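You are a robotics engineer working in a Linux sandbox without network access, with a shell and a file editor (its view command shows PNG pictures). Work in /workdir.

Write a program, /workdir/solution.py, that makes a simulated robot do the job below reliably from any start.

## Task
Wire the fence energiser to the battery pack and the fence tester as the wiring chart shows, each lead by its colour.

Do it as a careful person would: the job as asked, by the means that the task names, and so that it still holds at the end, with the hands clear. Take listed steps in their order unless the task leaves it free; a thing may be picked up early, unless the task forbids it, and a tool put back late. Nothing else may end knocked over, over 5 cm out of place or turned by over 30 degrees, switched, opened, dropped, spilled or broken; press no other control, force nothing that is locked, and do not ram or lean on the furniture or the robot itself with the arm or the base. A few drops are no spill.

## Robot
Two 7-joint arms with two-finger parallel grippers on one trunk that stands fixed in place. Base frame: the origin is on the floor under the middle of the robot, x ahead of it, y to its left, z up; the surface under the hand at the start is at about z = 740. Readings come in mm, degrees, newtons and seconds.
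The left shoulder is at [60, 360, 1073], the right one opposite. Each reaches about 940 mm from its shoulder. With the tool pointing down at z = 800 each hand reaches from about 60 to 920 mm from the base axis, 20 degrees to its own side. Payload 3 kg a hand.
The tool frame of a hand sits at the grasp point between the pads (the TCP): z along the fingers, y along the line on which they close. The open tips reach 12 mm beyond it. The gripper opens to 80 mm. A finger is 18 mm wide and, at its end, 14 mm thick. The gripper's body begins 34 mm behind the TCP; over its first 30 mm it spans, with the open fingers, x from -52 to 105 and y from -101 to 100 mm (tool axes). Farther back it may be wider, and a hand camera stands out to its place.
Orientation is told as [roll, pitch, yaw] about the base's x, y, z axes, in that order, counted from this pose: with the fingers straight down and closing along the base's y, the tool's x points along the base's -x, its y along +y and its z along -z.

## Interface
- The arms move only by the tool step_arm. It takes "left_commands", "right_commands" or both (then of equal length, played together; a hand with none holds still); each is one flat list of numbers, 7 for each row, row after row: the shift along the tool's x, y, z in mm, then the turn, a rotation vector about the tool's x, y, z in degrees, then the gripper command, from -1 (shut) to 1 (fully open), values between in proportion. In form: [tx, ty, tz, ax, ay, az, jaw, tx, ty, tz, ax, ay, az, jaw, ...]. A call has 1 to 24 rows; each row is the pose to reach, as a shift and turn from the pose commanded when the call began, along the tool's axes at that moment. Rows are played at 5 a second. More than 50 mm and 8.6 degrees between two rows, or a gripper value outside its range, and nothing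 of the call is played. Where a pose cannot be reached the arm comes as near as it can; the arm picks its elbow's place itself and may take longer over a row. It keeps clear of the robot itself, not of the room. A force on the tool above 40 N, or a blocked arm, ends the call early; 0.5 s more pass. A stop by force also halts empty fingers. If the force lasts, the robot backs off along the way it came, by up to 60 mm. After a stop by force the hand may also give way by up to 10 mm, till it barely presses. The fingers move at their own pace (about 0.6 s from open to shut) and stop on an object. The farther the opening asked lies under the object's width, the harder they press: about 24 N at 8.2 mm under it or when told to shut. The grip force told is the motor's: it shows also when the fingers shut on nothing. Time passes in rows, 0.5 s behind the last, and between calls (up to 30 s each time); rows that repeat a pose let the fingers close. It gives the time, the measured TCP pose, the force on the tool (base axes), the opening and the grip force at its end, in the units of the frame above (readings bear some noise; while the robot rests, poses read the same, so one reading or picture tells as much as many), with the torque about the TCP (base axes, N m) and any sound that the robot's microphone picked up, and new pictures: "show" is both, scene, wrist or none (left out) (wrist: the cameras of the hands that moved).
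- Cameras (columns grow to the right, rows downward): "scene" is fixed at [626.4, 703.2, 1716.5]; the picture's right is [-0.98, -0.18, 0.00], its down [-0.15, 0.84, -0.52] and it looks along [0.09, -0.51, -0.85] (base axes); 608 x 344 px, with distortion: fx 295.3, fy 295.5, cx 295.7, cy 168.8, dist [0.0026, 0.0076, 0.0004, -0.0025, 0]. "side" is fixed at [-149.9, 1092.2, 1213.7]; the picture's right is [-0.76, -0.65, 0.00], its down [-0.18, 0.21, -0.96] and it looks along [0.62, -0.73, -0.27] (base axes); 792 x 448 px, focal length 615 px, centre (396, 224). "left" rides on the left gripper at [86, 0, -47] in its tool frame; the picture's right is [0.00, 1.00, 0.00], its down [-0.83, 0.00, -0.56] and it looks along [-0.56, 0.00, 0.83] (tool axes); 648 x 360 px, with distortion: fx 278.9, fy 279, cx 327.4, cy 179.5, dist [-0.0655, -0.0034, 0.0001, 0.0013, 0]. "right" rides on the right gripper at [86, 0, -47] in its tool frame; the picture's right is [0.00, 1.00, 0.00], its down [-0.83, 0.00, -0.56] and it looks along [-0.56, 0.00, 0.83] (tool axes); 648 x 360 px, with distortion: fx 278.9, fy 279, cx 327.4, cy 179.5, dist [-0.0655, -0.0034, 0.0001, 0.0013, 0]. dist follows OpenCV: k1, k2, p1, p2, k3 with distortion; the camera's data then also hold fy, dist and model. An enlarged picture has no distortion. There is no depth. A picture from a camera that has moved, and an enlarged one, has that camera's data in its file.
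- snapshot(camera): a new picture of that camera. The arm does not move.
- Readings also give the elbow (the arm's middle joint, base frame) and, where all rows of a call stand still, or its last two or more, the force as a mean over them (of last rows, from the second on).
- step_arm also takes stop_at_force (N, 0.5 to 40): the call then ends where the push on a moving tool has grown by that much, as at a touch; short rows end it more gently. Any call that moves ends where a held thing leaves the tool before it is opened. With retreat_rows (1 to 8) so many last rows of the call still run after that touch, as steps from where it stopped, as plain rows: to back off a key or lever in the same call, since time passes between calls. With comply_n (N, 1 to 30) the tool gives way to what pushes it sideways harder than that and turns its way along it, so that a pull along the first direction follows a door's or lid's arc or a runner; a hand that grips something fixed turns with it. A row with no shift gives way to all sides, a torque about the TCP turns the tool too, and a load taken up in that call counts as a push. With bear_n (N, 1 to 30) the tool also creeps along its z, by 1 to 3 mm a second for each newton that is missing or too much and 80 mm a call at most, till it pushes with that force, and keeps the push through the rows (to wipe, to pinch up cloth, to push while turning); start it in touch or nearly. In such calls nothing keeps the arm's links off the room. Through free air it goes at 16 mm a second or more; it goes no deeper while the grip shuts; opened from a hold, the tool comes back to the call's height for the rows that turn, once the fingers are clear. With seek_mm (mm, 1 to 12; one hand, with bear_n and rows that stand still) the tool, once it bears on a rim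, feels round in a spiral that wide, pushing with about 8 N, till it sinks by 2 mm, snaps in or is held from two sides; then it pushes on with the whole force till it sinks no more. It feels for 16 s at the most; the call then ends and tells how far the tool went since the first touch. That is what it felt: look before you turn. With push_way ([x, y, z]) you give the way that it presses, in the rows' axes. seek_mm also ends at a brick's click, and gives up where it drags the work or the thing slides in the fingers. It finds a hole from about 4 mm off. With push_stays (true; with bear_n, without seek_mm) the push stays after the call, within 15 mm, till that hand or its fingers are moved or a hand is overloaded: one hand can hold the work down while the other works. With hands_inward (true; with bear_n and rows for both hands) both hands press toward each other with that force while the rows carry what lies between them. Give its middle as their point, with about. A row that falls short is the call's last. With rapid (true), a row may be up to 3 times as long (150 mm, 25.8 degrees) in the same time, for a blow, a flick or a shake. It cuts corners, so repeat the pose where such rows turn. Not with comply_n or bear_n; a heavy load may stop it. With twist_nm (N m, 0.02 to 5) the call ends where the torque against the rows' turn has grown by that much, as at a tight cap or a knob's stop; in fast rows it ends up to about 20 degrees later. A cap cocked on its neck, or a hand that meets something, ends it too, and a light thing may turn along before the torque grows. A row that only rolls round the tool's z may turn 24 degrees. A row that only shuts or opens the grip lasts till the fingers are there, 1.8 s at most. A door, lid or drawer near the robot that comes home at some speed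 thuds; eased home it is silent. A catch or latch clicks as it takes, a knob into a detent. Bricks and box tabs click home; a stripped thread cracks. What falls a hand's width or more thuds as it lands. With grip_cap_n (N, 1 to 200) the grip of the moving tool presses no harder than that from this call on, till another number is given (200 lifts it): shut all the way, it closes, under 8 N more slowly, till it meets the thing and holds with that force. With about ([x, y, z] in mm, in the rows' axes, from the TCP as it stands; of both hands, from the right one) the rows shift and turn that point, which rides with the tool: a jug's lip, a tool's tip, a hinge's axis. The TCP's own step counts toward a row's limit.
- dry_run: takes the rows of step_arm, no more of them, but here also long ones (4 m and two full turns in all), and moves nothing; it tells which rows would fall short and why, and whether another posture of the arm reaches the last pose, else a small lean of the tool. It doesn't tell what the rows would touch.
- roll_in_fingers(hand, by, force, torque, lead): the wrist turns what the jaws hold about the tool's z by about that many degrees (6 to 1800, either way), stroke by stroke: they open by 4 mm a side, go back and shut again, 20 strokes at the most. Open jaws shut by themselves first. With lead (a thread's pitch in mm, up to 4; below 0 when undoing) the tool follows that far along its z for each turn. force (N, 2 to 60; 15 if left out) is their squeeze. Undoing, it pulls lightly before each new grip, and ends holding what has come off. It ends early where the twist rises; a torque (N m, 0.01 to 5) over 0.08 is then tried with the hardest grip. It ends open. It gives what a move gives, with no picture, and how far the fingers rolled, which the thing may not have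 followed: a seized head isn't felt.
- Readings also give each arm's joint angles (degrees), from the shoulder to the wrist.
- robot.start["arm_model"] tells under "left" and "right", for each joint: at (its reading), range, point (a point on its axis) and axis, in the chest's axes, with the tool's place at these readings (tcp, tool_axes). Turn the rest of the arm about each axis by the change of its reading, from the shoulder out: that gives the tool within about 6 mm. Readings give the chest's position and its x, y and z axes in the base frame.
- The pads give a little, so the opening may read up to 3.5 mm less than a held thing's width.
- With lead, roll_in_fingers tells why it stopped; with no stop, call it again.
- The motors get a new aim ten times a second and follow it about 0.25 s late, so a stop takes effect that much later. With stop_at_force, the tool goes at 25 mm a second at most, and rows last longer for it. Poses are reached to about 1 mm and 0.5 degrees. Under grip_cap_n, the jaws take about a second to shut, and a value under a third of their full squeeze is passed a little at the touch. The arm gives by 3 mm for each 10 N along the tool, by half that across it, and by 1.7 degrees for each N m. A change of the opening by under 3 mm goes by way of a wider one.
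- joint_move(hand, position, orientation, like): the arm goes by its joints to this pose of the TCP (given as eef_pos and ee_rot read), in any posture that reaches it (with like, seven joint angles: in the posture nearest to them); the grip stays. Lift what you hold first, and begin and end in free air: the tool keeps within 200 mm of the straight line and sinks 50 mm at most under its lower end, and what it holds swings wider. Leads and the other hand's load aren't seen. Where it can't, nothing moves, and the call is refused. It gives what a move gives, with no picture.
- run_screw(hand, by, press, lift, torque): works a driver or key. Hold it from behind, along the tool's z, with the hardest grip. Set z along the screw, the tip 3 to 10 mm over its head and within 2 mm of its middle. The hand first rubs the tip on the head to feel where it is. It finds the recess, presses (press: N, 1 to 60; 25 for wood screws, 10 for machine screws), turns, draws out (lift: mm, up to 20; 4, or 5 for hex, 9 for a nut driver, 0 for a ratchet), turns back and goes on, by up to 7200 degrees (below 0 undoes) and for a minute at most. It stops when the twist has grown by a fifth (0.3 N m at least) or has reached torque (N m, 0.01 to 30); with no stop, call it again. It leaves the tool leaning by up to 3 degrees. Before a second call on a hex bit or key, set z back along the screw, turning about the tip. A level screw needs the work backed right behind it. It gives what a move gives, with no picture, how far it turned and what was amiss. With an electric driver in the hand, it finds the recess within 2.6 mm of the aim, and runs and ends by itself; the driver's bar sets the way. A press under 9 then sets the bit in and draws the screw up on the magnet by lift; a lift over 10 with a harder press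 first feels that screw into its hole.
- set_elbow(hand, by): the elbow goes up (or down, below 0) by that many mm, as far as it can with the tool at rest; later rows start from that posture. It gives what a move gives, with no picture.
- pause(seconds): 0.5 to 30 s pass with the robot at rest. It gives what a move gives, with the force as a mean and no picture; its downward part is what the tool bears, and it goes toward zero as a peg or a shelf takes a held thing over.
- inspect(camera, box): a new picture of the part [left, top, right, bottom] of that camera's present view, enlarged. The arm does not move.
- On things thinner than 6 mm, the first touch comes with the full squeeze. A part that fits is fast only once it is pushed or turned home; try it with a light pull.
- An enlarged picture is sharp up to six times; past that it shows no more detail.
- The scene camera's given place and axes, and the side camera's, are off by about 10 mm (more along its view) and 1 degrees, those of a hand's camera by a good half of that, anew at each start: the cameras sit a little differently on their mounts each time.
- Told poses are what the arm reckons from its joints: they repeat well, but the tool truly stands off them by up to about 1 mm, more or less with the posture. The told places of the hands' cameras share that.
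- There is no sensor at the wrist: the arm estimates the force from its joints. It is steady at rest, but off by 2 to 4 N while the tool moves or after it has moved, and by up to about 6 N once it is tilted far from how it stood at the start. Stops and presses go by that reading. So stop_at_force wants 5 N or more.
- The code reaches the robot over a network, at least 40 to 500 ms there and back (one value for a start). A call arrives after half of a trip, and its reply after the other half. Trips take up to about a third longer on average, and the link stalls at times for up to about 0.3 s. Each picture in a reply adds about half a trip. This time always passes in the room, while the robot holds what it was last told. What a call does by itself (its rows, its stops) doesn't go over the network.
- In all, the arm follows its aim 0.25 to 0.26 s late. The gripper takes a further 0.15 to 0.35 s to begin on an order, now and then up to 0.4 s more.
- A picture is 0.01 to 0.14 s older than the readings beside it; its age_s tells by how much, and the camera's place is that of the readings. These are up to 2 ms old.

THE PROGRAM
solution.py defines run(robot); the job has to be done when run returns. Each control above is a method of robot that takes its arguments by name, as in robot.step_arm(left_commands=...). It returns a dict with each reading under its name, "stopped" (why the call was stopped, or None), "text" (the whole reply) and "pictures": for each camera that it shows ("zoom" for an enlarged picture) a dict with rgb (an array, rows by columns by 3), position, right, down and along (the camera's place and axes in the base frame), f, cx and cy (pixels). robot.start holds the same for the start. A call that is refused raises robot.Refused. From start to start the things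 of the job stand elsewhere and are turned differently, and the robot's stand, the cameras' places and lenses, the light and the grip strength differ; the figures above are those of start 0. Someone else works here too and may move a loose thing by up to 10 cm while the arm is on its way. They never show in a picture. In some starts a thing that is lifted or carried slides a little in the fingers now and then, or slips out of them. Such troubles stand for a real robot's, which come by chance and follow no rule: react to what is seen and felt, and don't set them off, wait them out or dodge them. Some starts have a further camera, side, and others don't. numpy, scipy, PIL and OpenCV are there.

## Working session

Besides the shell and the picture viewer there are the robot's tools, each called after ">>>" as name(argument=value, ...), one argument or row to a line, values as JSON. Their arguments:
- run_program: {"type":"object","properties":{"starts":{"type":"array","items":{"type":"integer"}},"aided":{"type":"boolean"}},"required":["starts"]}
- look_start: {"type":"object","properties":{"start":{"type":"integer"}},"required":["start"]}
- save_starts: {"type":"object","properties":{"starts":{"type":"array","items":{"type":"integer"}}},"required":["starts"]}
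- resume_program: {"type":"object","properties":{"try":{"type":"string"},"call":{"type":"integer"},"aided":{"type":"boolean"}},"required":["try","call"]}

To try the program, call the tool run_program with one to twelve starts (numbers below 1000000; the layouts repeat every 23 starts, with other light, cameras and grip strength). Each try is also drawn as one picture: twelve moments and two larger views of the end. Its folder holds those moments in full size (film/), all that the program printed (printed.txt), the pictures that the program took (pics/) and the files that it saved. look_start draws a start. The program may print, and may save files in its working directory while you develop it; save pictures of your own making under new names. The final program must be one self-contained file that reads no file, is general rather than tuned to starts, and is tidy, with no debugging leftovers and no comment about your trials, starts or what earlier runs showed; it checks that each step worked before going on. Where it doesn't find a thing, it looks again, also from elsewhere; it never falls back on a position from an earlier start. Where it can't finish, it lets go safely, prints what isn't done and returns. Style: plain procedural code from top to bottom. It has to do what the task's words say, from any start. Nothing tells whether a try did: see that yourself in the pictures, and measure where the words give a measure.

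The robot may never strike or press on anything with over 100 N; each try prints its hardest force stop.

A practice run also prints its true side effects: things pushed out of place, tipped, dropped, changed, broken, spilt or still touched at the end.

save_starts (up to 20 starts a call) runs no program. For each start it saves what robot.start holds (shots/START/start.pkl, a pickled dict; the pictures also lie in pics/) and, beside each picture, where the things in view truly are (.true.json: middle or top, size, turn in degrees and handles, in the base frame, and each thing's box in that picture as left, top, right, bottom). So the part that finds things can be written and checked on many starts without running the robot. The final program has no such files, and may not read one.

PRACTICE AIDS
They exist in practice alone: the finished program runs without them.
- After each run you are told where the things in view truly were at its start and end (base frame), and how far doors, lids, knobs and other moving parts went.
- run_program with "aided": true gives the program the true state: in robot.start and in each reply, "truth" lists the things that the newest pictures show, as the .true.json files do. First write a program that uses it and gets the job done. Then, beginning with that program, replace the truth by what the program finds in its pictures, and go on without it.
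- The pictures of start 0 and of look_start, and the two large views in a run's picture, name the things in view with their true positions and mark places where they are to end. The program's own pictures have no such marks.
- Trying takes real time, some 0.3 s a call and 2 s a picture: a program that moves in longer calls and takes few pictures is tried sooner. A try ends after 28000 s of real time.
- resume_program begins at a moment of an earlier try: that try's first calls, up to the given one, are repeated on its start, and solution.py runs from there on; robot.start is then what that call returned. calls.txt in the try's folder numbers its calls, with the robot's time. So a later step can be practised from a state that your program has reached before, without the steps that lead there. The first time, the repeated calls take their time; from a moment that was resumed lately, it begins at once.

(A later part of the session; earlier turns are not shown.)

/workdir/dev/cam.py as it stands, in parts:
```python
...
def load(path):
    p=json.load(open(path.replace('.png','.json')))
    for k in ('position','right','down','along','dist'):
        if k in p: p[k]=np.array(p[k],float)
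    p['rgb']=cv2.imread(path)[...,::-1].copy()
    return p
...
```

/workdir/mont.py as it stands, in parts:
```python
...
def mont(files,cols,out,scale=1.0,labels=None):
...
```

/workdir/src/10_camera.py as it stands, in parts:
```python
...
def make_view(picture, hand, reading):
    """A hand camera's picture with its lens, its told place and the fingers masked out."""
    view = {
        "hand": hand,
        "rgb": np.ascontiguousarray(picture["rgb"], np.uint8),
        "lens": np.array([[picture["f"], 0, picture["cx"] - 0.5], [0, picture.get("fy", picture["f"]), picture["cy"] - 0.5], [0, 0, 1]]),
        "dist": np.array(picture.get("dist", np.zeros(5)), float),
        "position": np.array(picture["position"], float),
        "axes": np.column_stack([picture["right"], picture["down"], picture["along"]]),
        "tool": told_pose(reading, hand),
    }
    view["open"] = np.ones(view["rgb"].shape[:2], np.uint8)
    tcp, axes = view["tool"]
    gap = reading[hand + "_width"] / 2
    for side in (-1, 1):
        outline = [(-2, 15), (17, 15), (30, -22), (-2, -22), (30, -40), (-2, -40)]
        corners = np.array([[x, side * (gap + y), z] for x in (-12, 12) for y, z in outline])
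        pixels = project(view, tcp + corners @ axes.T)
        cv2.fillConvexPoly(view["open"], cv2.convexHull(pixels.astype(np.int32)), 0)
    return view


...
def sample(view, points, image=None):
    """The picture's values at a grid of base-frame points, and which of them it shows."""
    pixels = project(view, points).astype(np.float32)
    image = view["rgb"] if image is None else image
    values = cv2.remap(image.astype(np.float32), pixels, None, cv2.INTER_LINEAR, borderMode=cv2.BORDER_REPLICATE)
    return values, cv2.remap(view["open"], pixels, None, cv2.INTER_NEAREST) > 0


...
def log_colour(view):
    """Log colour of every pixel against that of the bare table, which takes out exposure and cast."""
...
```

```bash
cd /workdir && cat dev/e5.py dev/e4.py t_cal.py summ.py mont.py dev/ik.py
```

```text
def run(robot):
    note(robot.start)
    out=[('start',None,robot.start)]
    off={'fence tester':-80,'fence energiser':100,'battery pack':280}
    dy=round(np.median([t['centre'][1]-off[t['name']] for t in robot.start['truth'] if t['name'] in off])/50)*50
    for hand,y0,y1 in (('left',240+dy,450+dy),('right',-40+dy,-230+dy)):
        s=SIDE[hand]
        jmove(robot,hand,[680,y1+40*s,940],ori(90*s,10),[-40,35,45,110,-40,50,-90])
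        out.append(('turn',hand,dict(S['r'],**robot.snapshot(camera=hand))))
        out.append(('far',hand,move(robot,hand,[790,y1,950],ori(0,34),hold=1,show='wrist')))
        move(robot,hand,[640,y1,930],ori(0,40))
        out.append(('front',hand,move(robot,hand,[610,y0,850],ori(0,55),hold=1,show='wrist')))
        out.append(('near',hand,move(robot,hand,[600,y1,950],ori(0,34),hold=1,show='wrist')))
    pickle.dump(out,open('data.pkl','wb'))
    print(' '*3000)
FLIP=np.diag([-1.,-1,1])
def plugs(r,name):
    return [t for t in r['truth'] if t['name'].startswith(name)]
def show(robot,name='black'):
    r=robot.inspect(camera='right',box=[250,180,350,240])
    for t in plugs(r,name+' plug')+plugs(r,'batt'): print('    ',t)
def run(robot):
    note(robot.start)
    S['leftjaw']=0
    R=ori(0,35)@FLIP
    for x in range(706,716,2):
        r=move(robot,'left',[x,257.5,788.5],R,step=25,hold=2)
        print(r['left_wrist_torque'], r.get('sound'))
    show(robot)
    move(robot,'left',[703,255,788.5],R,step=25,hold=2)
    p,R1=pose('left')
    r=note(robot.step_arm(left_commands=[0,0,0,0,0,0,-1]*4,bear_n=15,seek_mm=5,push_way=list(map(float,R1.T@[1,0,0]))))
    print(r['text'])
    show(robot)
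    p,R1=pose('left')
    for d in (0,1,2,3,2,1,0,-1,-2,-3,-4,-6,-8,-10,-12,-14,-16,-12,-10,-8,-6,-4,-2,0,1,2,3):
        r=move(robot,'left',p+[d,0,0],R,step=25,hold=2)
        print([k for k in r if not k.startswith(('left','right','chest'))])
    show(robot)
    r=move(robot,'left',p,R,jaw=25,hold=2)
    r=move(robot,'left',p+[-20,0,60],R,show='wrist')
    show(robot)
import glob,pickle,time
exec(''.join(open(f).read() for f in sorted(glob.glob('src/[01]*.py'))))
np.set_printoptions(precision=2,suppress=True,linewidth=200)
out={};ims=[]
for f in sorted(glob.glob('runs/00[89]*/data.pkl')):
    D=pickle.load(open(f,'rb'))
    for hand in ('left','right'):
        STATE['mount'][hand]=np.zeros(6)
        views=[make_view(r['pictures'][hand],hand,r) for n,h,r in D if h==hand]
        y=[r for n,h,r in D if h==hand and n=='near'][0][hand+'_eef_pos'][1]
        t=time.time()
        print(f[5:-9],end=' ')
        ch=[]
        for v in views[1:3]:
            im=np.log(v['rgb'].astype(float)+8); m=np.median((im-log_colour(v)).reshape(-1,3),0); ch+=[m[0]-m[1],m[1]-m[2],np.exp(m[1])/100]
        calibrate(hand,views,(440,y-400))
        v=views[-1]; p,R=v['tool']; im=cv2.resize(v['rgb'][...,::-1],None,fx=3,fy=3,interpolation=cv2.INTER_CUBIC)
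        for q in project(v,p+np.array([[x,y,z] for x in (-8.7,8.7) for y in (-40,40,-49.3,49.3) for z in (11.9,-5.4)])@R.T): cv2.circle(im,tuple(((q+.5)*3).astype(int)),2,(0,0,255),-1)
        ims.append(np.hstack([im[750:1080,440:780],im[750:1080,1200:1540]]))
        out[f,hand]=STATE['mount'][hand]
print(time.time()-t)
pickle.dump(out,open('cal.pkl','wb'))
from mont import mont
mont(ims[:18],3,'v/a.png',0.9)
import pickle,json,glob,os
for s in list(range(26))+[46]:
    d=pickle.load(open(f'shots/{s}/start.pkl','rb'))
    th={}
    for f in sorted(glob.glob(f'shots/{s}/pics/*.true.json')):
        for t in json.load(open(f))['things']:
            th[(t['name'],tuple(t['centre']))]=t
    print('==',s,list(d['pictures']),d['left_eef_pos'],d['right_eef_pos'],d['pictures']['scene']['position'],d['chest position'],d['chest axes'][0])
    print('   ',' | '.join(f"{t['name']} {[int(x) for x in t['centre']]} {t.get('yaw')}" for k,t in sorted(th.items()) if 'plug' not in k[0] and 'lead' not in k[0]))
    print('   ',' | '.join(f"{t['name'][:-5]} {[int(x) for x in t['centre']]} {t.get('yaw')}" for k,t in sorted(th.items()) if 'plug' in k[0]))
import cv2,numpy as np,sys,os
def mont(files,cols,out,scale=1.0,labels=None):
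    ims=[]
    for i,f in enumerate(files):
        im=cv2.imread(f) if isinstance(f,str) else f
        if im is None: continue
        if scale!=1: im=cv2.resize(im,None,fx=scale,fy=scale,interpolation=cv2.INTER_AREA if scale<1 else cv2.INTER_CUBIC)
        im=im.copy()
        l=labels[i] if labels else (f if isinstance(f,str) else str(i))
        cv2.putText(im,str(l)[-40:],(3,14),0,0.45,(0,0,0),3);cv2.putText(im,str(l)[-40:],(3,14),0,0.45,(0,255,255),1)
        ims.append(im)
    h=max(i.shape[0] for i in ims);w=max(i.shape[1] for i in ims)
    rows=(len(ims)+cols-1)//cols
    M=np.zeros((rows*h,cols*w,3),np.uint8)
    for k,im in enumerate(ims):
        M[k//cols*h:k//cols*h+im.shape[0],k%cols*w:k%cols*w+im.shape[1]]=im
    cv2.imwrite(out,M)
if __name__=='__main__':
    mont(sys.argv[4:],int(sys.argv[2]),sys.argv[1],float(sys.argv[3]))
import numpy as np
from scipy.spatial.transform import Rotation as Rot
np.set_printoptions(precision=0,suppress=True,linewidth=200)
RANGE=np.array([[-164.0, 164.0], [-99.0, 99.0], [-164.0, 164.0], [6.0, 174.0], [-164.0, 164.0], [-33.0, 179.0], [-209.0, 119.0]])
def Rz(a): return Rot.from_euler('z',np.atleast_1d(a)[:,None]).as_matrix()
def Ry(a): return Rot.from_euler('y',np.atleast_1d(a)[:,None]).as_matrix()
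def ori(yaw,tilt): return Rot.from_euler('ZY',[yaw,-tilt],degrees=True).as_matrix()@np.diag([1.,-1,-1])
def ik(hand,p,R,step=6):
    s=-1 if hand=='left' else 1
    sh=np.array([60,-360*s,1073.])
    q7=np.radians(np.arange(-207,119,step)); q7=np.r_[q7,q7]; br=np.repeat([1,-1],len(q7)//2)
    R6=R@Rz(-s*q7)
    W=p-sh-R6@[-88,0,207]
    a,b=np.hypot(82.5,316),np.hypot(82.5,384)
    c=((W**2).sum(1)-a*a-b*b)/(2*a*b)
    q4=np.arccos(np.clip(c,-1,1))+np.arctan2(82.5,316)+np.arctan2(82.5,384)
    v4=Ry(-q4)@[82.5,0,316]+[-82.5,0,384]
    v6=np.einsum('nji,nj->ni',R6,W)
    k=v4[:,2]/np.hypot(v6[:,0],v6[:,2])
    q6=np.arctan2(-v6[:,0],v6[:,2])+br*np.arccos(np.clip(k,-1,1))
    q6=(q6+np.pi/2)%(2*np.pi)-np.pi/2
    v5=np.einsum('nij,nj->ni',Ry(q6),v6)
    q5=np.arctan2(v4[:,1],v4[:,0])-np.arctan2(v5[:,1],v5[:,0]); q5=(q5+np.pi)%(2*np.pi)-np.pi
    R3=R6@Ry(-q6)@Rz(-q5)@Ry(-q4)
    e=Rot.from_matrix(R3).as_euler('ZYZ')
    q=np.degrees(np.c_[s*e[:,0],e[:,1],s*e[:,2],q4,s*q5,q6,q7])
    ok=(abs(c)<1)&(abs(k)<1)&((q>RANGE[:,0])&(q<RANGE[:,1])).all(1)
    el=sh+R3@[82.5,0,316]
    return q[ok],el[ok],(W+sh)[ok]
if __name__=='__main__':
  for hand,p,yaw,tilt in [('left',[725,305,789],0,35),('left',[725,124,789],0,35),('right',[725,76,789],0,35),('right',[725,-105,789],0,35),('left',[660,480,755],-37,35),('left',[660,430,755],0,30),('left',[850,590,755],-35,40),('left',[660,450,755],60,35),('right',[650,-130,755],-37,35),('right',[680,-300,755],0,35),('right',[900,-300,755],37,42)]:
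    q,el,W=ik(hand,np.array(p,float),ori(yaw,tilt),15)
    print(hand,p,yaw,tilt)
    m=el[:,2]>1050
    print(np.c_[q,el,W][m])
```

```bash
cd /workdir && python summ.py | grep -v '^==' | awk 'NR%2==0' | head -23 | sed 's/ plug//g' | cat -n; python mont.py v/a.png 3 1 start0/pics/000_scene.png runs/008_start0/pics/*.png; ls runs/008_start0/pics
```

```text
     1	    black [675, 491, 746] -127.0 | black [716, 546, 746] -127.0 | green [865, -185, 746] -81.0 | green [876, -252, 746] -81.0 | orange [762, -210, 746] -74.0 | orange [781, -275, 746] -74.0 | red [866, 436, 746] -70.0 | red [889, 372, 746] -70.0
     2	    black [818, 539, 746] -123.0 | black [856, 596, 746] -123.0 | green [686, -84, 746] -100.0 | green [697, -18, 746] -100.0 | orange [696, -238, 746] -94.0 | orange [701, -171, 746] -94.0 | red [762, 488, 746] -87.0 | red [765, 420, 746] -87.0
     3	    black [866, 592, 746] -73.0 | black [886, 527, 746] -73.0 | green [705, -263, 747] -92.0 | green [708, -196, 746] -92.0 | orange [787, -204, 746] -66.0 | orange [815, -266, 746] -66.0 | red [832, 448, 746] -71.0 | red [853, 384, 746] -71.0
     4	    black [684, 485, 746] -112.0 | black [710, 547, 746] -112.0 | green [650, -126, 746] -127.0 | green [691, -72, 746] -127.0 | orange [728, -277, 746] -67.0 | orange [754, -340, 746] -67.0 | red [739, 439, 746] -73.0 | red [759, 374, 746] -73.0
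     5	    black [854, 426, 747] -102.0 | black [868, 491, 747] -100.0 | green [917, -188, 746] -101.0 | green [918, -257, 746] -98.0 | orange [824, -268, 746] -110.0 | orange [852, -208, 746] -109.0 | red [887, 371, 746] -127.0 | red [925, 428, 746] -126.0
     6	    black [749, 497, 746] -101.0 | black [762, 564, 746] -101.0 | green [685, -189, 746] -55.0 | green [714, -244, 747] -60.0 | orange [798, -268, 746] -80.0 | orange [810, -335, 746] -79.0 | red [908, 473, 746] -84.0 | red [915, 406, 746] -84.0
     7	    black [775, 425, 747] -90.0 | black [775, 493, 746] -90.0 | green [894, -267, 746] -102.0 | green [908, -201, 746] -102.0 | orange [737, -293, 746] -81.0 | orange [748, -360, 746] -81.0 | red [892, 472, 746] -75.0 | red [909, 406, 746] -75.0
     8	    black [816, 416, 746] -94.0 | black [821, 484, 746] -94.0 | green [769, -243, 746] -99.0 | green [779, -175, 746] -99.0 | orange [916, -284, 746] -74.0 | orange [934, -349, 746] -74.0 | red [708, 385, 746] -99.0 | red [719, 452, 746] -99.0
     9	    black [894, 562, 746] -65.0 | black [923, 500, 746] -65.0 | green [847, -230, 746] -126.0 | green [887, -175, 746] -126.0 | orange [711, -203, 746] -78.0 | orange [725, -270, 746] -78.0 | red [746, 448, 746] -82.0 | red [755, 381, 746] -82.0
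    10	    black [856, 503, 746] -80.0 | black [868, 436, 746] -81.0 | green [892, -163, 746] -76.0 | green [908, -229, 746] -76.0 | orange [791, -290, 746] -54.0 | orange [831, -345, 746] -54.0 | red [751, 448, 747] -81.0 | red [757, 381, 746] -84.0
    11	    black [694, 481, 746] -77.0 | black [710, 415, 746] -77.0 | green [748, -170, 746] -85.0 | green [754, -238, 746] -85.0 | orange [846, -256, 746] -53.0 | orange [888, -310, 746] -53.0 | red [855, 397, 746] -116.0 | red [884, 458, 746] -116.0
    12	    black [689, 480, 746] -115.0 | black [718, 541, 746] -115.0 | green [750, -249, 746] -91.0 | green [751, -181, 746] -91.0 | orange [839, -269, 746] -80.0 | orange [851, -336, 746] -80.0 | red [882, 461, 746] -73.0 | red [901, 395, 746] -73.0
    13	    black [812, 472, 746] -79.0 | black [844, 402, 746] -81.0 | green [680, -132, 746] -59.0 | green [715, -190, 746] -59.0 | orange [879, -271, 746] -108.0 | orange [900, -207, 746] -108.0 | red [754, 366, 746] -91.0 | red [756, 435, 746] -93.0
    14	    black [829, 513, 746] -95.0 | black [835, 580, 746] -95.0 | green [720, -189, 747] -86.0 | green [724, -257, 746] -86.0 | orange [828, -245, 746] -101.0 | orange [841, -178, 746] -101.0 | red [843, 371, 746] -92.0 | red [845, 439, 746] -92.0
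    15	    black [787, 571, 746] -102.0 | black [801, 637, 746] -101.0 | green [688, -134, 746] -91.0 | green [690, -67, 746] -91.0 | orange [847, -172, 746] -114.0 | orange [874, -110, 746] -114.0 | red [861, 500, 746] -105.0 | red [878, 566, 746] -105.0
    16	    black [723, 580, 746] -112.0 | black [748, 643, 746] -112.0 | green [669, -75, 746] -60.0 | green [703, -133, 746] -60.0 | orange [847, -266, 746] -123.0 | orange [884, -209, 746] -123.0 | red [885, 529, 746] -81.0 | red [895, 462, 746] -81.0
    17	    black [740, 595, 746] -71.0 | black [761, 531, 746] -71.0 | green [879, -178, 746] -63.0 | green [910, -239, 746] -63.0 | orange [804, -314, 746] -101.0 | orange [817, -247, 746] -101.0 | red [878, 397, 746] -116.0 | red [908, 458, 746] -116.0
    18	    black [719, 511, 746] -99.0 | black [730, 578, 746] -99.0 | green [785, -248, 746] -104.0 | green [801, -182, 746] -104.0 | orange [687, -215, 746] -97.0 | orange [695, -148, 746] -97.0 | red [691, 284, 746] -100.0 | red [702, 350, 746] -100.0
    19	    black [665, 478, 746] -65.0 | black [693, 417, 746] -65.0 | green [740, -232, 746] -93.0 | green [744, -165, 746] -93.0 | orange [798, -366, 746] -93.0 | orange [802, -298, 746] -93.0 | red [922, 330, 746] -110.0 | red [939, 394, 746] -105.0
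    20	    black [763, 534, 746] -123.0 | black [800, 591, 746] -123.0 | green [671, -239, 746] -111.0 | green [695, -177, 746] -111.0 | orange [820, -275, 746] -106.0 | orange [838, -209, 746] -106.0 | red [659, 426, 746] -60.0 | red [692, 368, 746] -60.0
    21	    black [859, 484, 746] -111.0 | black [884, 548, 746] -111.0 | green [886, -272, 746] -123.0 | green [923, -215, 746] -123.0 | orange [693, -354, 746] -111.0 | orange [717, -291, 746] -111.0 | red [816, 432, 746] -87.0 | red [820, 364, 746] -87.0
    22	    black [875, 511, 746] -129.0 | black [917, 564, 746] -129.0 | green [923, -172, 746] -86.0 | green [928, -239, 746] -86.0 | orange [932, -347, 746] -91.0 | orange [932, -279, 746] -91.0 | red [735, 453, 746] -83.0 | red [743, 385, 746] -83.0
    23	    black [855, 478, 746] -94.0 | black [859, 546, 746] -94.0 | green [817, -183, 746] -80.0 | green [829, -249, 746] -80.0 | orange [788, -291, 746] -74.0 | orange [807, -356, 746] -74.0 | red [920, 388, 746] -89.0 | red [921, 320, 746] -89.0
000_left.json
000_left.png
000_right.json
000_right.png
000_scene.json
000_scene.png
000_side.json
000_side.png
002_left.json
002_left.png
003_left.json
003_left.png
005_left.json
005_left.png
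006_left.json
006_left.png
009_right.json
009_right.png
010_right.json
010_right.png
011_right.json
011_right.png
013_right.json
013_right.png
```

View /workdir/v/a.png

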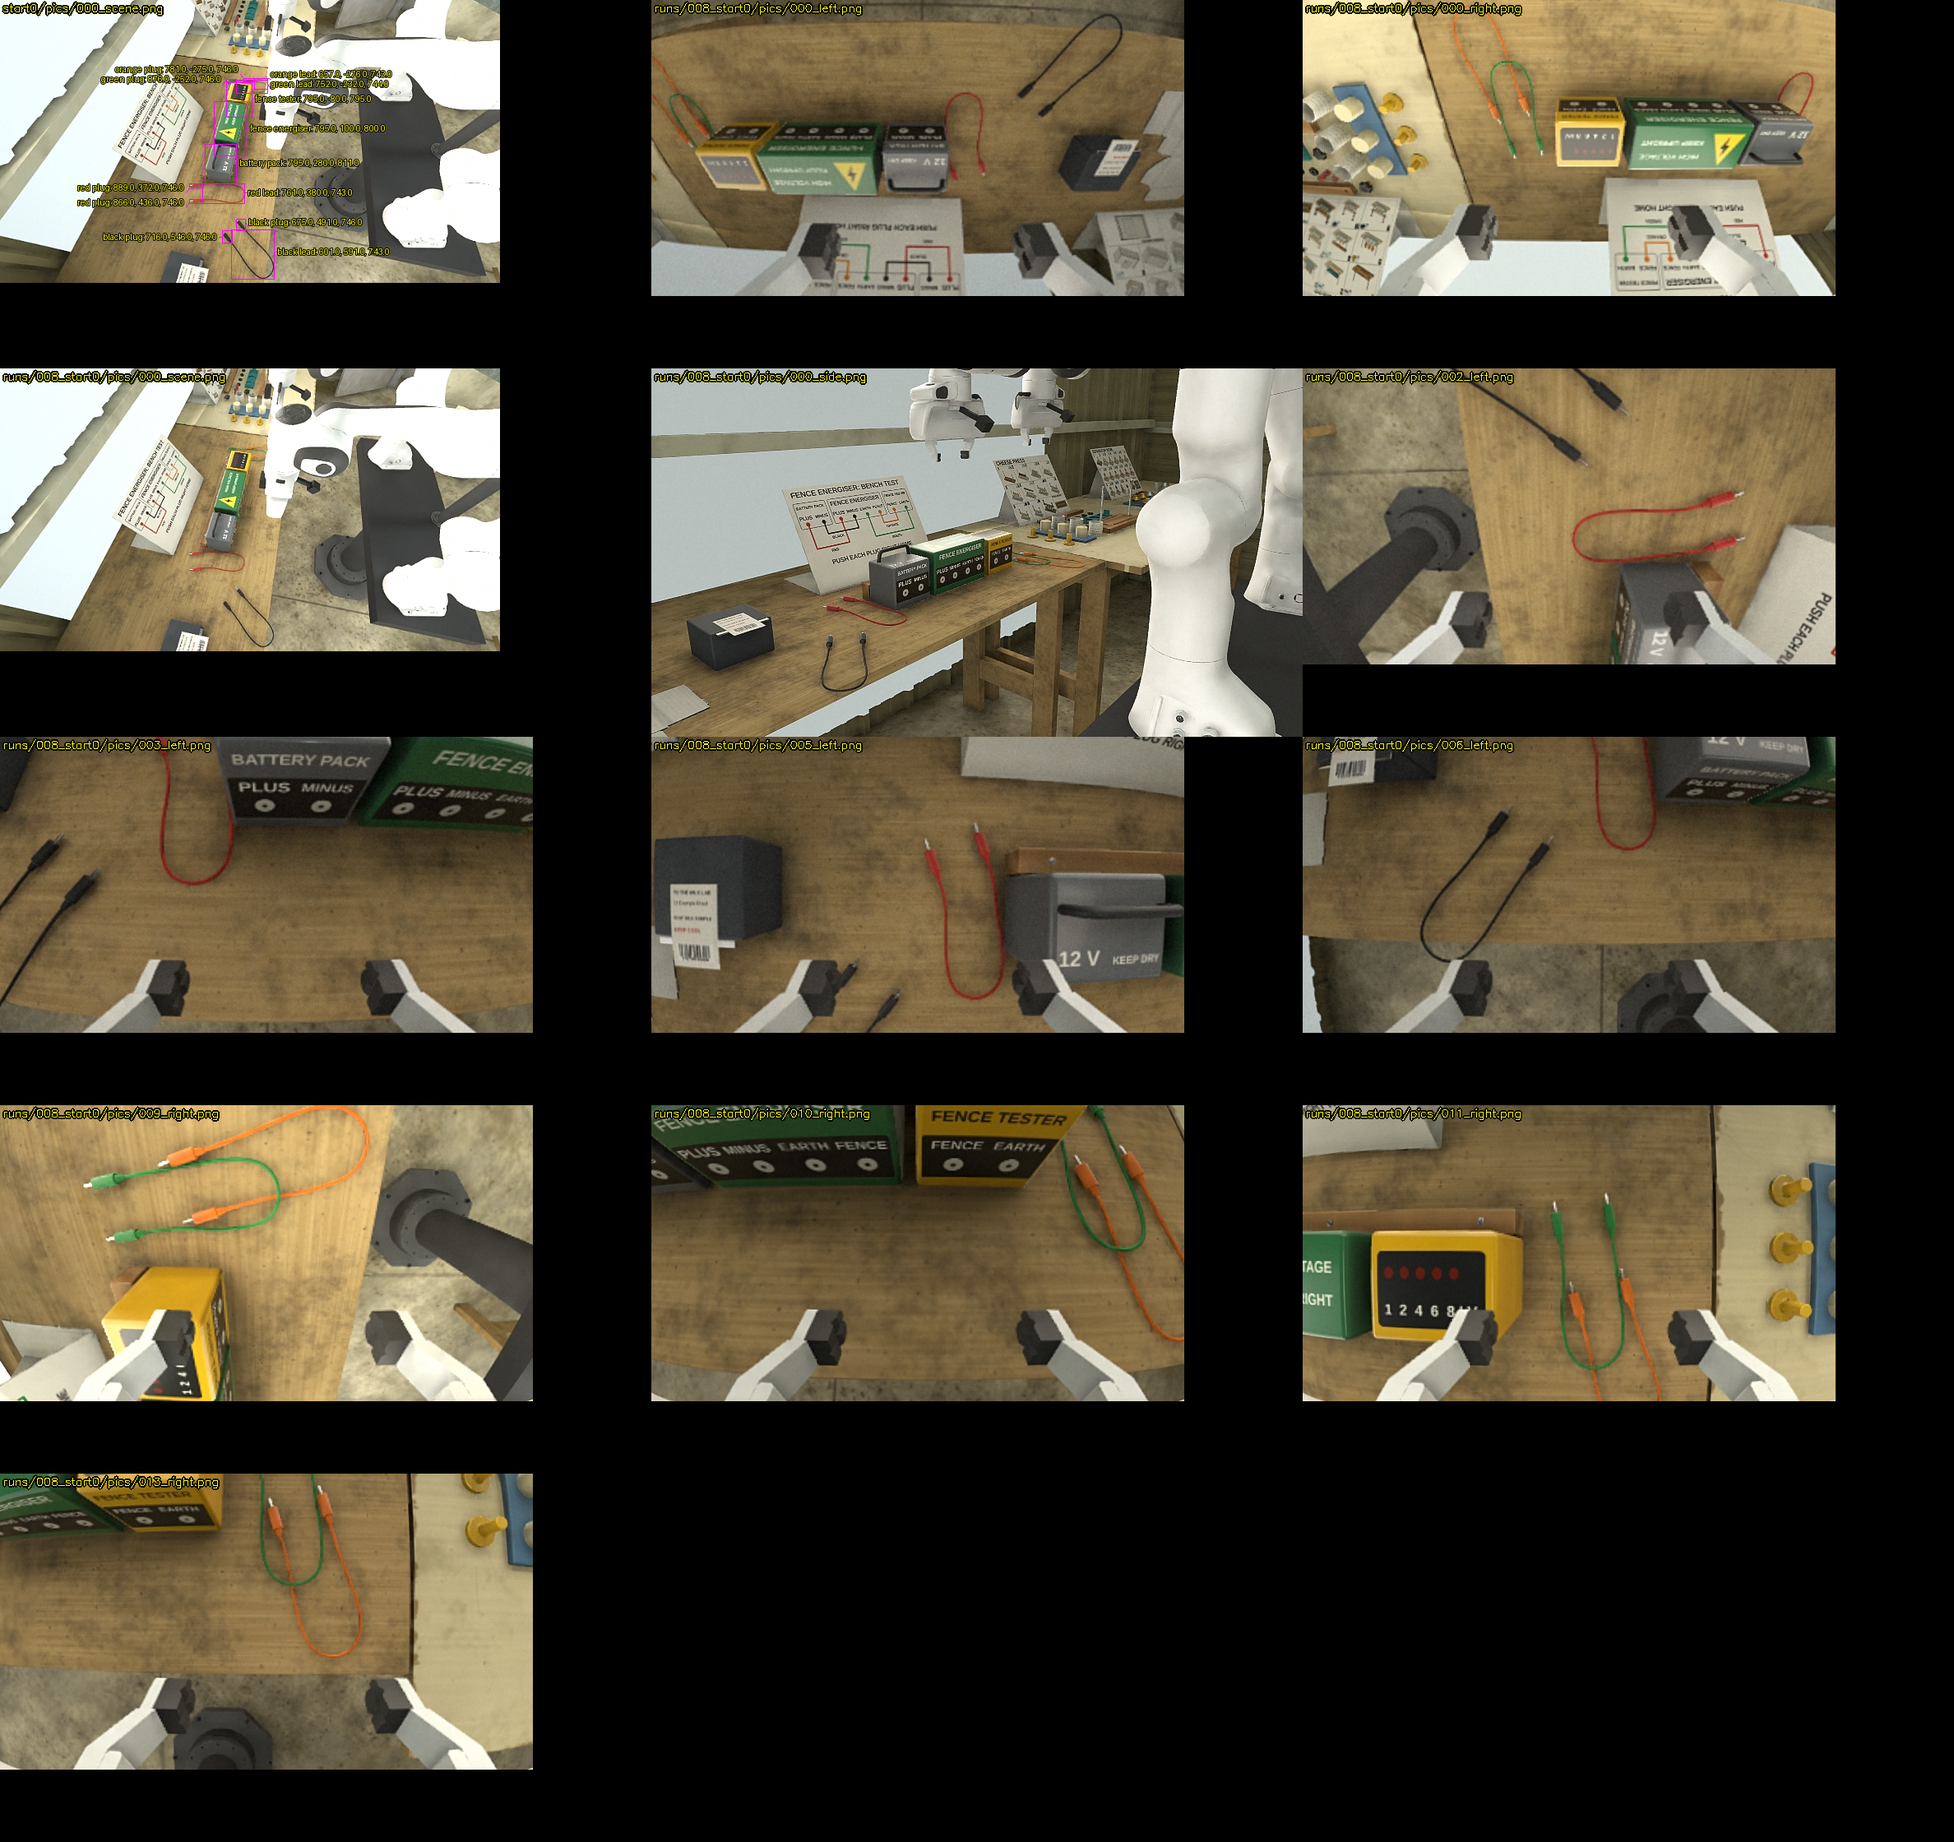

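```bash
cd /workdir && cat > tb.py <<'EOF'
import glob,pickle,time,sys
exec(''.join(open(f).read()+'\n' for f in sorted(glob.glob('src/*.py'))))
np.set_printoptions(precision=2,suppress=True,linewidth=200)
from mont import mont
CAL=pickle.load(open('cal.pkl','rb'))
def surveys():
    for f in sorted(glob.glob('runs/00[89]*/data.pkl')):
        D=pickle.load(open(f,'rb'))
        for hand in ('left','right'): STATE['mount'][hand]=CAL[f,hand]
        V={(n,h):make_view(r['pictures'][h],h,r) for n,h,r in D if h}
        T={}
        for n,h,r in D:
            for t in r['truth']: T[t['name'],round(t['centre'][0]/8),round(t['centre'][1]/8)]=t
        yield f[9:-9],D,V,list(T.values())
EOF
cat > t1.py <<'EOF'
exec(open('tb.py').read())
ims=[]
acc={}
for name,D,V,T in surveys():
    for b,h in (('battery pack','left'),('fence energiser','right'),('fence tester','right')):
        t=[t for t in T if t['name']==b][-1]
        a=np.radians((t['yaw']+45)%90-45); n=np.array([np.cos(a),np.sin(a),0]); l=np.array([-np.sin(a),np.cos(a),0])
        c=np.array(t['centre'])*[1,1,0]-50*n
        v,u=np.indices((420,720))/3
        P=c+(120-u)[...,None]*l+(875-v)[...,None]*np.array([0,0,1.])
        im,ok=sample(V['front',h],P)
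        acc.setdefault(b,[]).append((im[...,::-1]*ok[...,None]).astype(np.uint8))
        lg,_=sample(V['front',h],P,log_colour(V['front',h]))
        def at(y,z): q=lg[int((875-z)*3)-2:int((875-z)*3)+3,int((120-y)*3)-2:int((120-y)*3)+3].mean((0,1)); return np.array([q[0]-q[1],q[1]-q[2],q[1]])
        print(name if b[0]=='b' else '',b[-4:],'body',at(0,752),'panel',at(0,775),'ring',at(-24.5,774)[2].round(1),end=' ')
    print()
for k in (0,5,9):
  for b in acc:
    im=acc[b][k].copy()
    for y in range(0,241,10): cv2.line(im,(y*3,410),(y*3,419 if y%60 else 395),(0,255,255))
    for z in range(740,876,10): cv2.line(im,(0,(875-z)*3),(8 if z%50 else 20,(875-z)*3),(0,255,255))
    ims.append(im)
mont(ims,3,'v/a.png',0.85)
EOF
python t1.py
```

```text
start0 pack body [-0.18 -0.32 -0.79] panel [-0.09 -0.18 -1.36] ring 0.1  iser body [-0.64  0.17 -0.7 ] panel [-0.08 -0.14 -1.29] ring -0.3  ster body [ 0.1   1.24 -0.37] panel [-0.02 -0.08 -1.42] ring -0.2 
start14 pack body [-0.13 -0.3  -0.62] panel [-0.04 -0.07 -1.11] ring 0.1  iser body [-0.56  0.12 -0.48] panel [-0.07 -0.11 -0.98] ring -0.1  ster body [ 0.1   1.23 -0.14] panel [-0.02 -0.17 -1.24] ring 0.2 
start22 pack body [-0.14 -0.33 -0.7 ] panel [-0.06 -0.15 -1.28] ring 0.1  iser body [-0.68  0.14 -0.65] panel [-0.07 -0.13 -1.25] ring 0.1  ster body [ 0.09  1.21 -0.29] panel [-0.03 -0.15 -1.36] ring -0.1 
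start4 pack body [-0.15 -0.31 -0.59] panel [-0.05 -0.14 -1.15] ring 0.2  iser body [-0.69  0.14 -0.51] panel [-0.05 -0.19 -1.19] ring 0.1  ster body [ 0.11  1.48 -0.2 ] panel [-0.06 -0.08 -1.32] ring 0.1 
start24 pack body [-0.16 -0.35 -0.47] panel [-0.07 -0.18 -1.16] ring 0.3  iser body [-0.7   0.15 -0.45] panel [-0.07 -0.17 -1.08] ring 0.1  ster body [ 0.1   1.38 -0.24] panel [-0.07 -0.17 -1.3 ] ring 0.2 
start25 pack body [-0.15 -0.35 -0.56] panel [-0.05 -0.16 -1.13] ring 0.3  iser body [-0.7   0.15 -0.45] panel [-0.05 -0.21 -1.06] ring 0.3  ster body [ 0.1   1.13 -0.11] panel [-0.03 -0.13 -1.17] ring 0.2 
start26 pack body [-0.17 -0.32 -0.48] panel [-0.1  -0.18 -1.1 ] ring 0.3  iser body [-0.64  0.12 -0.51] panel [-0.06 -0.19 -1.09] ring 0.2  ster body [ 0.1   1.42 -0.08] panel [-0.08 -0.17 -1.23] ring 0.2 
start28 pack body [-0.17 -0.34 -0.57] panel [-0.07 -0.21 -1.27] ring 0.2  iser body [-0.7   0.14 -0.5 ] panel [-0.08 -0.14 -1.12] ring 0.1  ster body [ 0.11  1.47 -0.22] panel [-0.1  -0.11 -1.19] ring 0.1 
start29 pack body [-0.15 -0.31 -0.69] panel [-0.06 -0.17 -1.22] ring 0.0  iser body [-0.71  0.21 -0.76] panel [-0.06 -0.17 -1.4 ] ring -0.0  ster body [ 0.12  1.38 -0.34] panel [-0.06 -0.19 -1.47] ring 0.1 
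start30 pack body [-0.17 -0.33 -0.46] panel [-0.08 -0.18 -1.09] ring 0.3  iser body [-0.69  0.12 -0.45] panel [-0.06 -0.18 -1.12] ring 0.2  ster body [ 0.1   1.29 -0.21] panel [-0.06 -0.15 -1.2 ] ring 0.2 
start31 pack body [-0.14 -0.33 -0.46] panel [-0.07 -0.14 -1.03] ring 0.3  iser body [-0.67  0.11 -0.38] panel [-0.08 -0.21 -1.05] ring 0.2  ster body [ 0.11  1.36 -0.12] panel [-0.08 -0.17 -1.1 ] ring 0.3 
start32 pack body [-0.15 -0.33 -0.62] panel [-0.07 -0.16 -1.3 ] ring 0.1  iser body [-0.66  0.13 -0.69] panel [-0.08 -0.16 -1.31] ring -0.2  ster body [ 0.11  1.31 -0.39] panel [-0.07 -0.14 -1.4 ] ring 0.0 
start33 pack body [-0.16 -0.34 -0.53] panel [-0.09 -0.21 -1.15] ring 0.3  iser body [-0.73  0.12 -0.45] panel [-0.08 -0.2  -1.14] ring 0.3  ster body [ 0.11  1.49 -0.09] panel [-0.08 -0.19 -1.22] ring 0.3 
start34 pack body [-0.17 -0.34 -0.43] panel [-0.09 -0.2  -1.11] ring 0.4  iser body [-0.72  0.12 -0.48] panel [-0.05 -0.21 -1.09] ring 0.3  ster body [ 0.12  1.42 -0.17] panel [-0.09 -0.14 -1.18] ring 0.3 
start35 pack body [-0.15 -0.36 -0.4 ] panel [-0.06 -0.24 -1.07] ring 0.5  iser body [-0.72  0.12 -0.41] panel [-0.06 -0.17 -1.09] ring 0.3  ster body [ 0.1   1.28 -0.14] panel [-0.04 -0.16 -1.18] ring 0.2 
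start36 pack body [-0.16 -0.32 -0.73] panel [-0.08 -0.17 -1.27] ring 0.1  iser body [-0.72  0.16 -0.62] panel [-0.06 -0.18 -1.26] ring 0.0  ster body [ 0.1   1.39 -0.37] panel [-0.03 -0.1  -1.29] ring 0.0 
```

View /workdir/v/a.png

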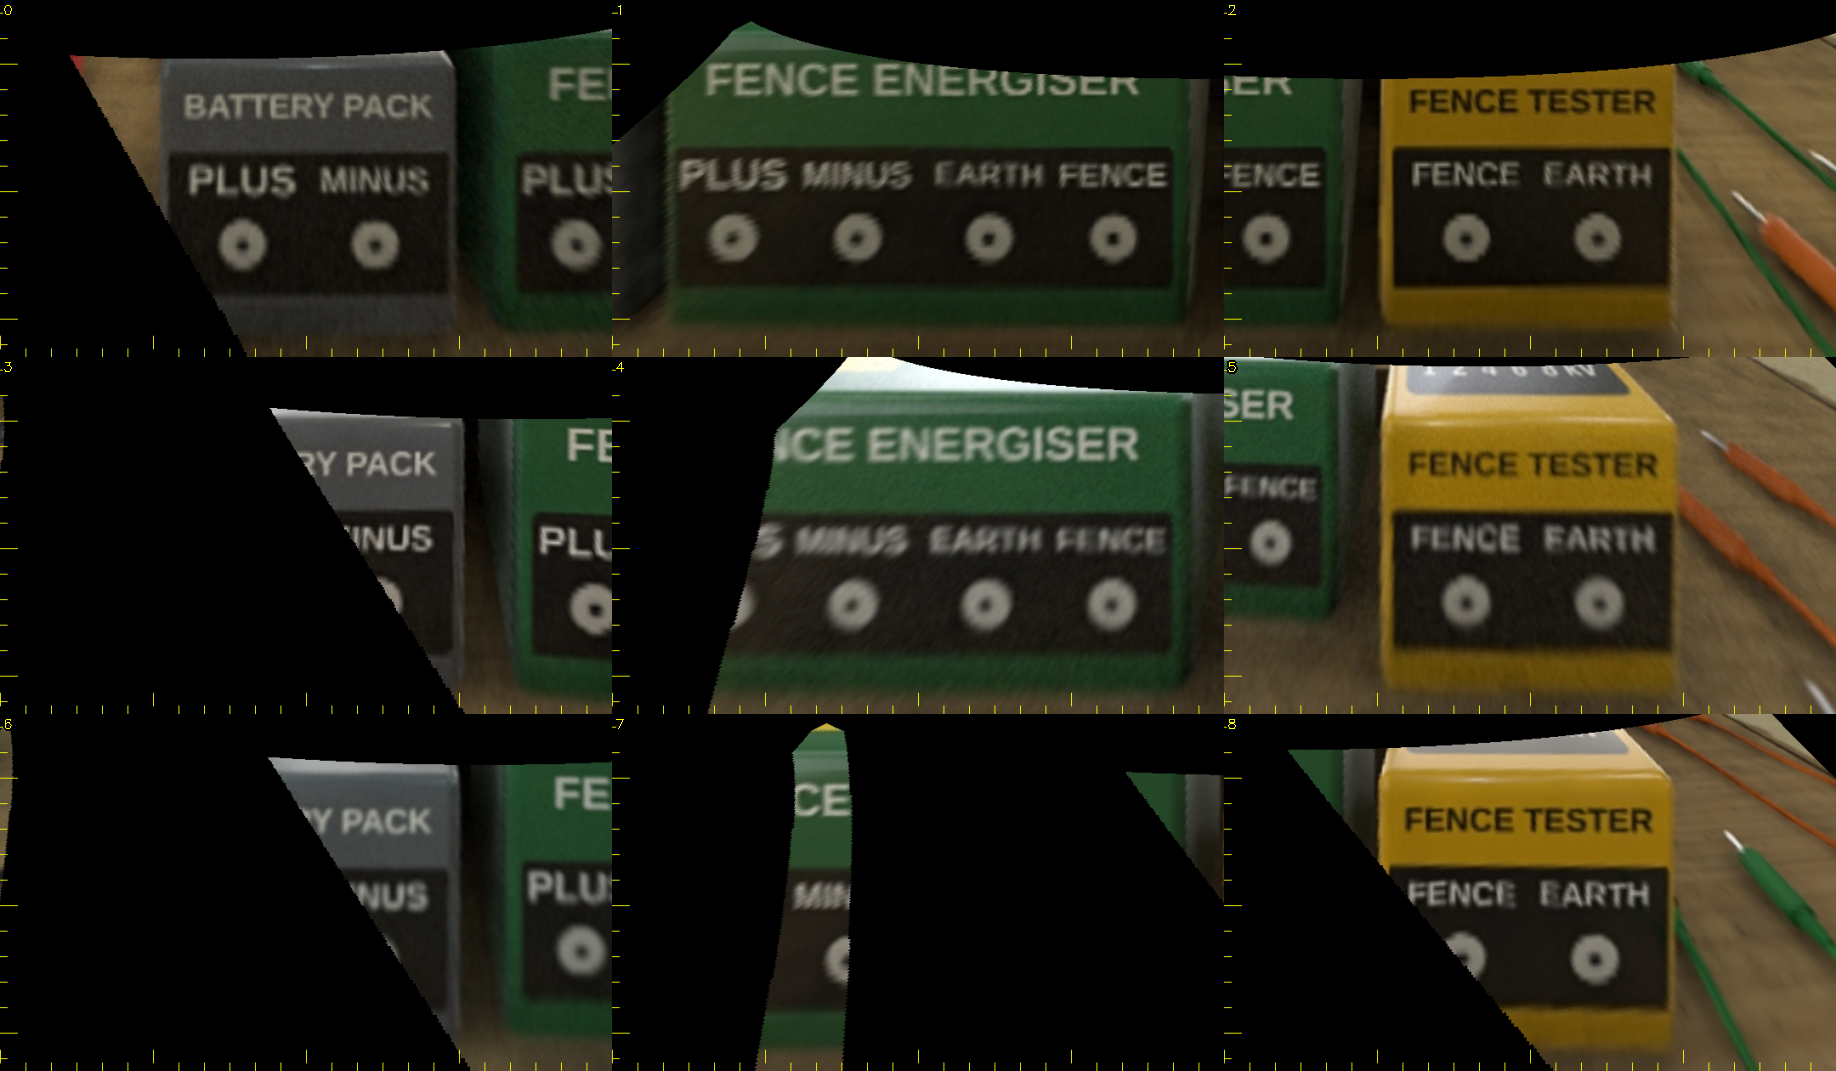

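```bash
cd /workdir && python - <<'EOF'
s=open('src/10_camera.py').read()
s=s.replace("""        outline = [(-2, 15), (17, 15), (30, -22), (-2, -22), (30, -40), (-2, -40)]
""","""        outline = [(-2, 15), (17, 15), (30, -22), (-2, -22), (30, -34), (-2, -34)]
""")
s=s.replace("cv2.convexHull(pixels.astype(np.int32))","cv2.convexHull(pixels[pixels[:, 1] > 0].astype(np.int32))")
open('src/10_camera.py','w').write(s)
EOF
cat > t1.py <<'EOF'
exec(open('tb.py').read())
acc={}
for name,D,V,T in surveys():
    print(name,end=' ')
    for b,h,offs in (('battery pack','left',(26,-26)),('fence energiser','left',(75,26,-26)),('fence energiser','right',(75,26,-26,-75)),('fence tester','right',(26,-26))):
        t=[t for t in T if t['name']==b][-1]
        a=np.radians((t['yaw']+45)%90-45); n=np.array([np.cos(a),np.sin(a),0]); l=np.array([-np.sin(a),np.cos(a),0])
        c=np.array(t['centre'])*[1,1,0]-50*n
        v,u=np.indices((420,720))/3
        P=c+(120-u)[...,None]*l+(875-v)[...,None]*np.array([0,0,1.])
        lg,_=sample(V['front',h],P,log_colour(V['front',h])[...,1])
        e=[]
        for o in offs:
            m=(np.hypot(120-u-o,875-v-780)<14)&(lg>-0.5)
            e.append([(120-u)[m].mean()-o,(875-v)[m].mean()-780])
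        e=np.array(e); print(b[-4:],e[:,0].round(1),e[:,1].mean().round(1),end=' ')
        im,ok=sample(V['front',h],P+e[:,0].mean()*l+[0,0,e[:,1].mean()])
        if np.isfinite(e).all(): acc.setdefault(b+h,[]).append(im[...,::-1])
    print()
ims=[]
for b in acc:
    im=(np.mean(acc[b],0)*1.5).clip(0,255).astype(np.uint8)
    for y in range(0,241,10): cv2.line(im,(y*3,350),(y*3,360 if y%60 else 375),(0,255,255))
    for z in range(740,876,10): cv2.line(im,(360,(875-z)*3),(368 if z%50 else 380,(875-z)*3),(0,255,255))
    ims.append(im)
mont(ims,2,'v/a.png',1)
EOF
python t1.py
```

```text
start0 pack [-1. -1.] -0.7 iser [-0.9 -0.9 -0.9] -0.5 iser [-2.5 -2.3 -1.8 -1.5] 2.0 ster [-1.  -0.5] 2.0 
start14 pack [-1.3 -1.3] -1.1 iser [-1.6 -1.4 -0.6] -0.4 iser [ nan -2.4 -3.1 -3.4] nan ster [-1.2 -1.2] -0.6 
start22 pack [-1.  -0.8] -0.4 iser [-0.1  0.1  0.3] -0.1 iser [ 0.2  0.1 -0.   0.1] -0.2 ster [-0.   0.2] 0.1 
start4 pack [0.7 0.4] -1.2 iser [0.6 0.3 0.3] -0.2 iser [1.2 0.8 0.5 0.1] -1.3 ster [-0.5 -1. ] -1.4 
start24 pack [1.4 1.2] -1.8 iser [1.  0.7 0.7] -1.7 iser [2.  1.5 0.9 0.5] -2.2 ster [-0.2 -0.6] -1.7 
start25 pack [-1.6 -2.3] -1.4 iser [-2.6 -3.2 -3.8] -1.0 iser [ 0.2 -0.3 -0.7 -0.9] -2.0 ster [-0.9 -1.1] -1.0 
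start26 pack [-0.1 -0.5] -0.6 iser [-0.9 -1.3 -1.5] -0.6 iser [2.8 1.9 1.  0.3] -1.4 ster [-0.7 -1.2] -1.3 
start28 pack [0.5 0.7] -0.0 iser [ 0. -0. -0.] -0.3 iser [-0.2 -0.2 -0.1 -0.1] 1.1 ster [0.1 0.2] 0.6 
start29 pack [ 0.1 -0.5] -2.4 iser [-1.1 -1.8 -2.6] -2.6 iser [ 0.4 -0.1 -0.5 -0.7] -1.3 ster [-1.  -1.1] -0.6 
start30 pack [-0.  -0.4] -1.6 iser [-1.2 -1.8 -2.2] -1.9 iser [1.2 0.9 0.8 0.7] -1.1 ster [0.7 0.6] -0.6 
start31 pack [0.8 0.6] -1.1 iser [-0.2 -0.5 -0.7] -0.6 iser [0.7 0.4 0.2 0.1] -1.8 ster [-0.5 -0.1] 0.0 
start32 pack [-0.  -0.3] -1.7 iser [-0.8 -1.4 -2. ] -2.2 iser [ 1.8  0.8 -0.  -0.7] -2.4 ster [-1.7 -2.3] -1.9 
start33 pack [-0.6 -0.6] -1.6 iser [-0.3 -0.2 -0.1] -1.6 iser [-0.9 -0.8 -0.8 -0.7] -0.3 ster [-0.7 -0.6] -0.2 
start34 pack [-0.5 -0.7] -0.9 iser [-0.9 -1.3 -1.7] -1.4 iser [-1.6 -1.6 -1.5 -1.5] -0.1 ster [-1.5 -1.6] -0.6 
start35 pack [-0.5 -0.7] -0.5 iser [-1.  -1.5 -2. ] -1.4 iser [0.4 0.2 0.2 0.1] 0.1 ster [-0.3 -0.4] -0.8 
start36 pack [-1.6 -1.3] 1.0 iser [-0.9 -0.8 -0.5] 0.9 iser [ 0.1 -0.   0.1  0.3] -1.6 ster [0.7 1.1] -0.3 /workdir/t1.py:15: RuntimeWarning: Mean of empty slice.
  e.append([(120-u)[m].mean()-o,(875-v)[m].mean()-780])
numpy/_core/_methods.py:144: RuntimeWarning: invalid value encountered in scalar divide
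  ret = ret.dtype.type(ret / rcount)
```

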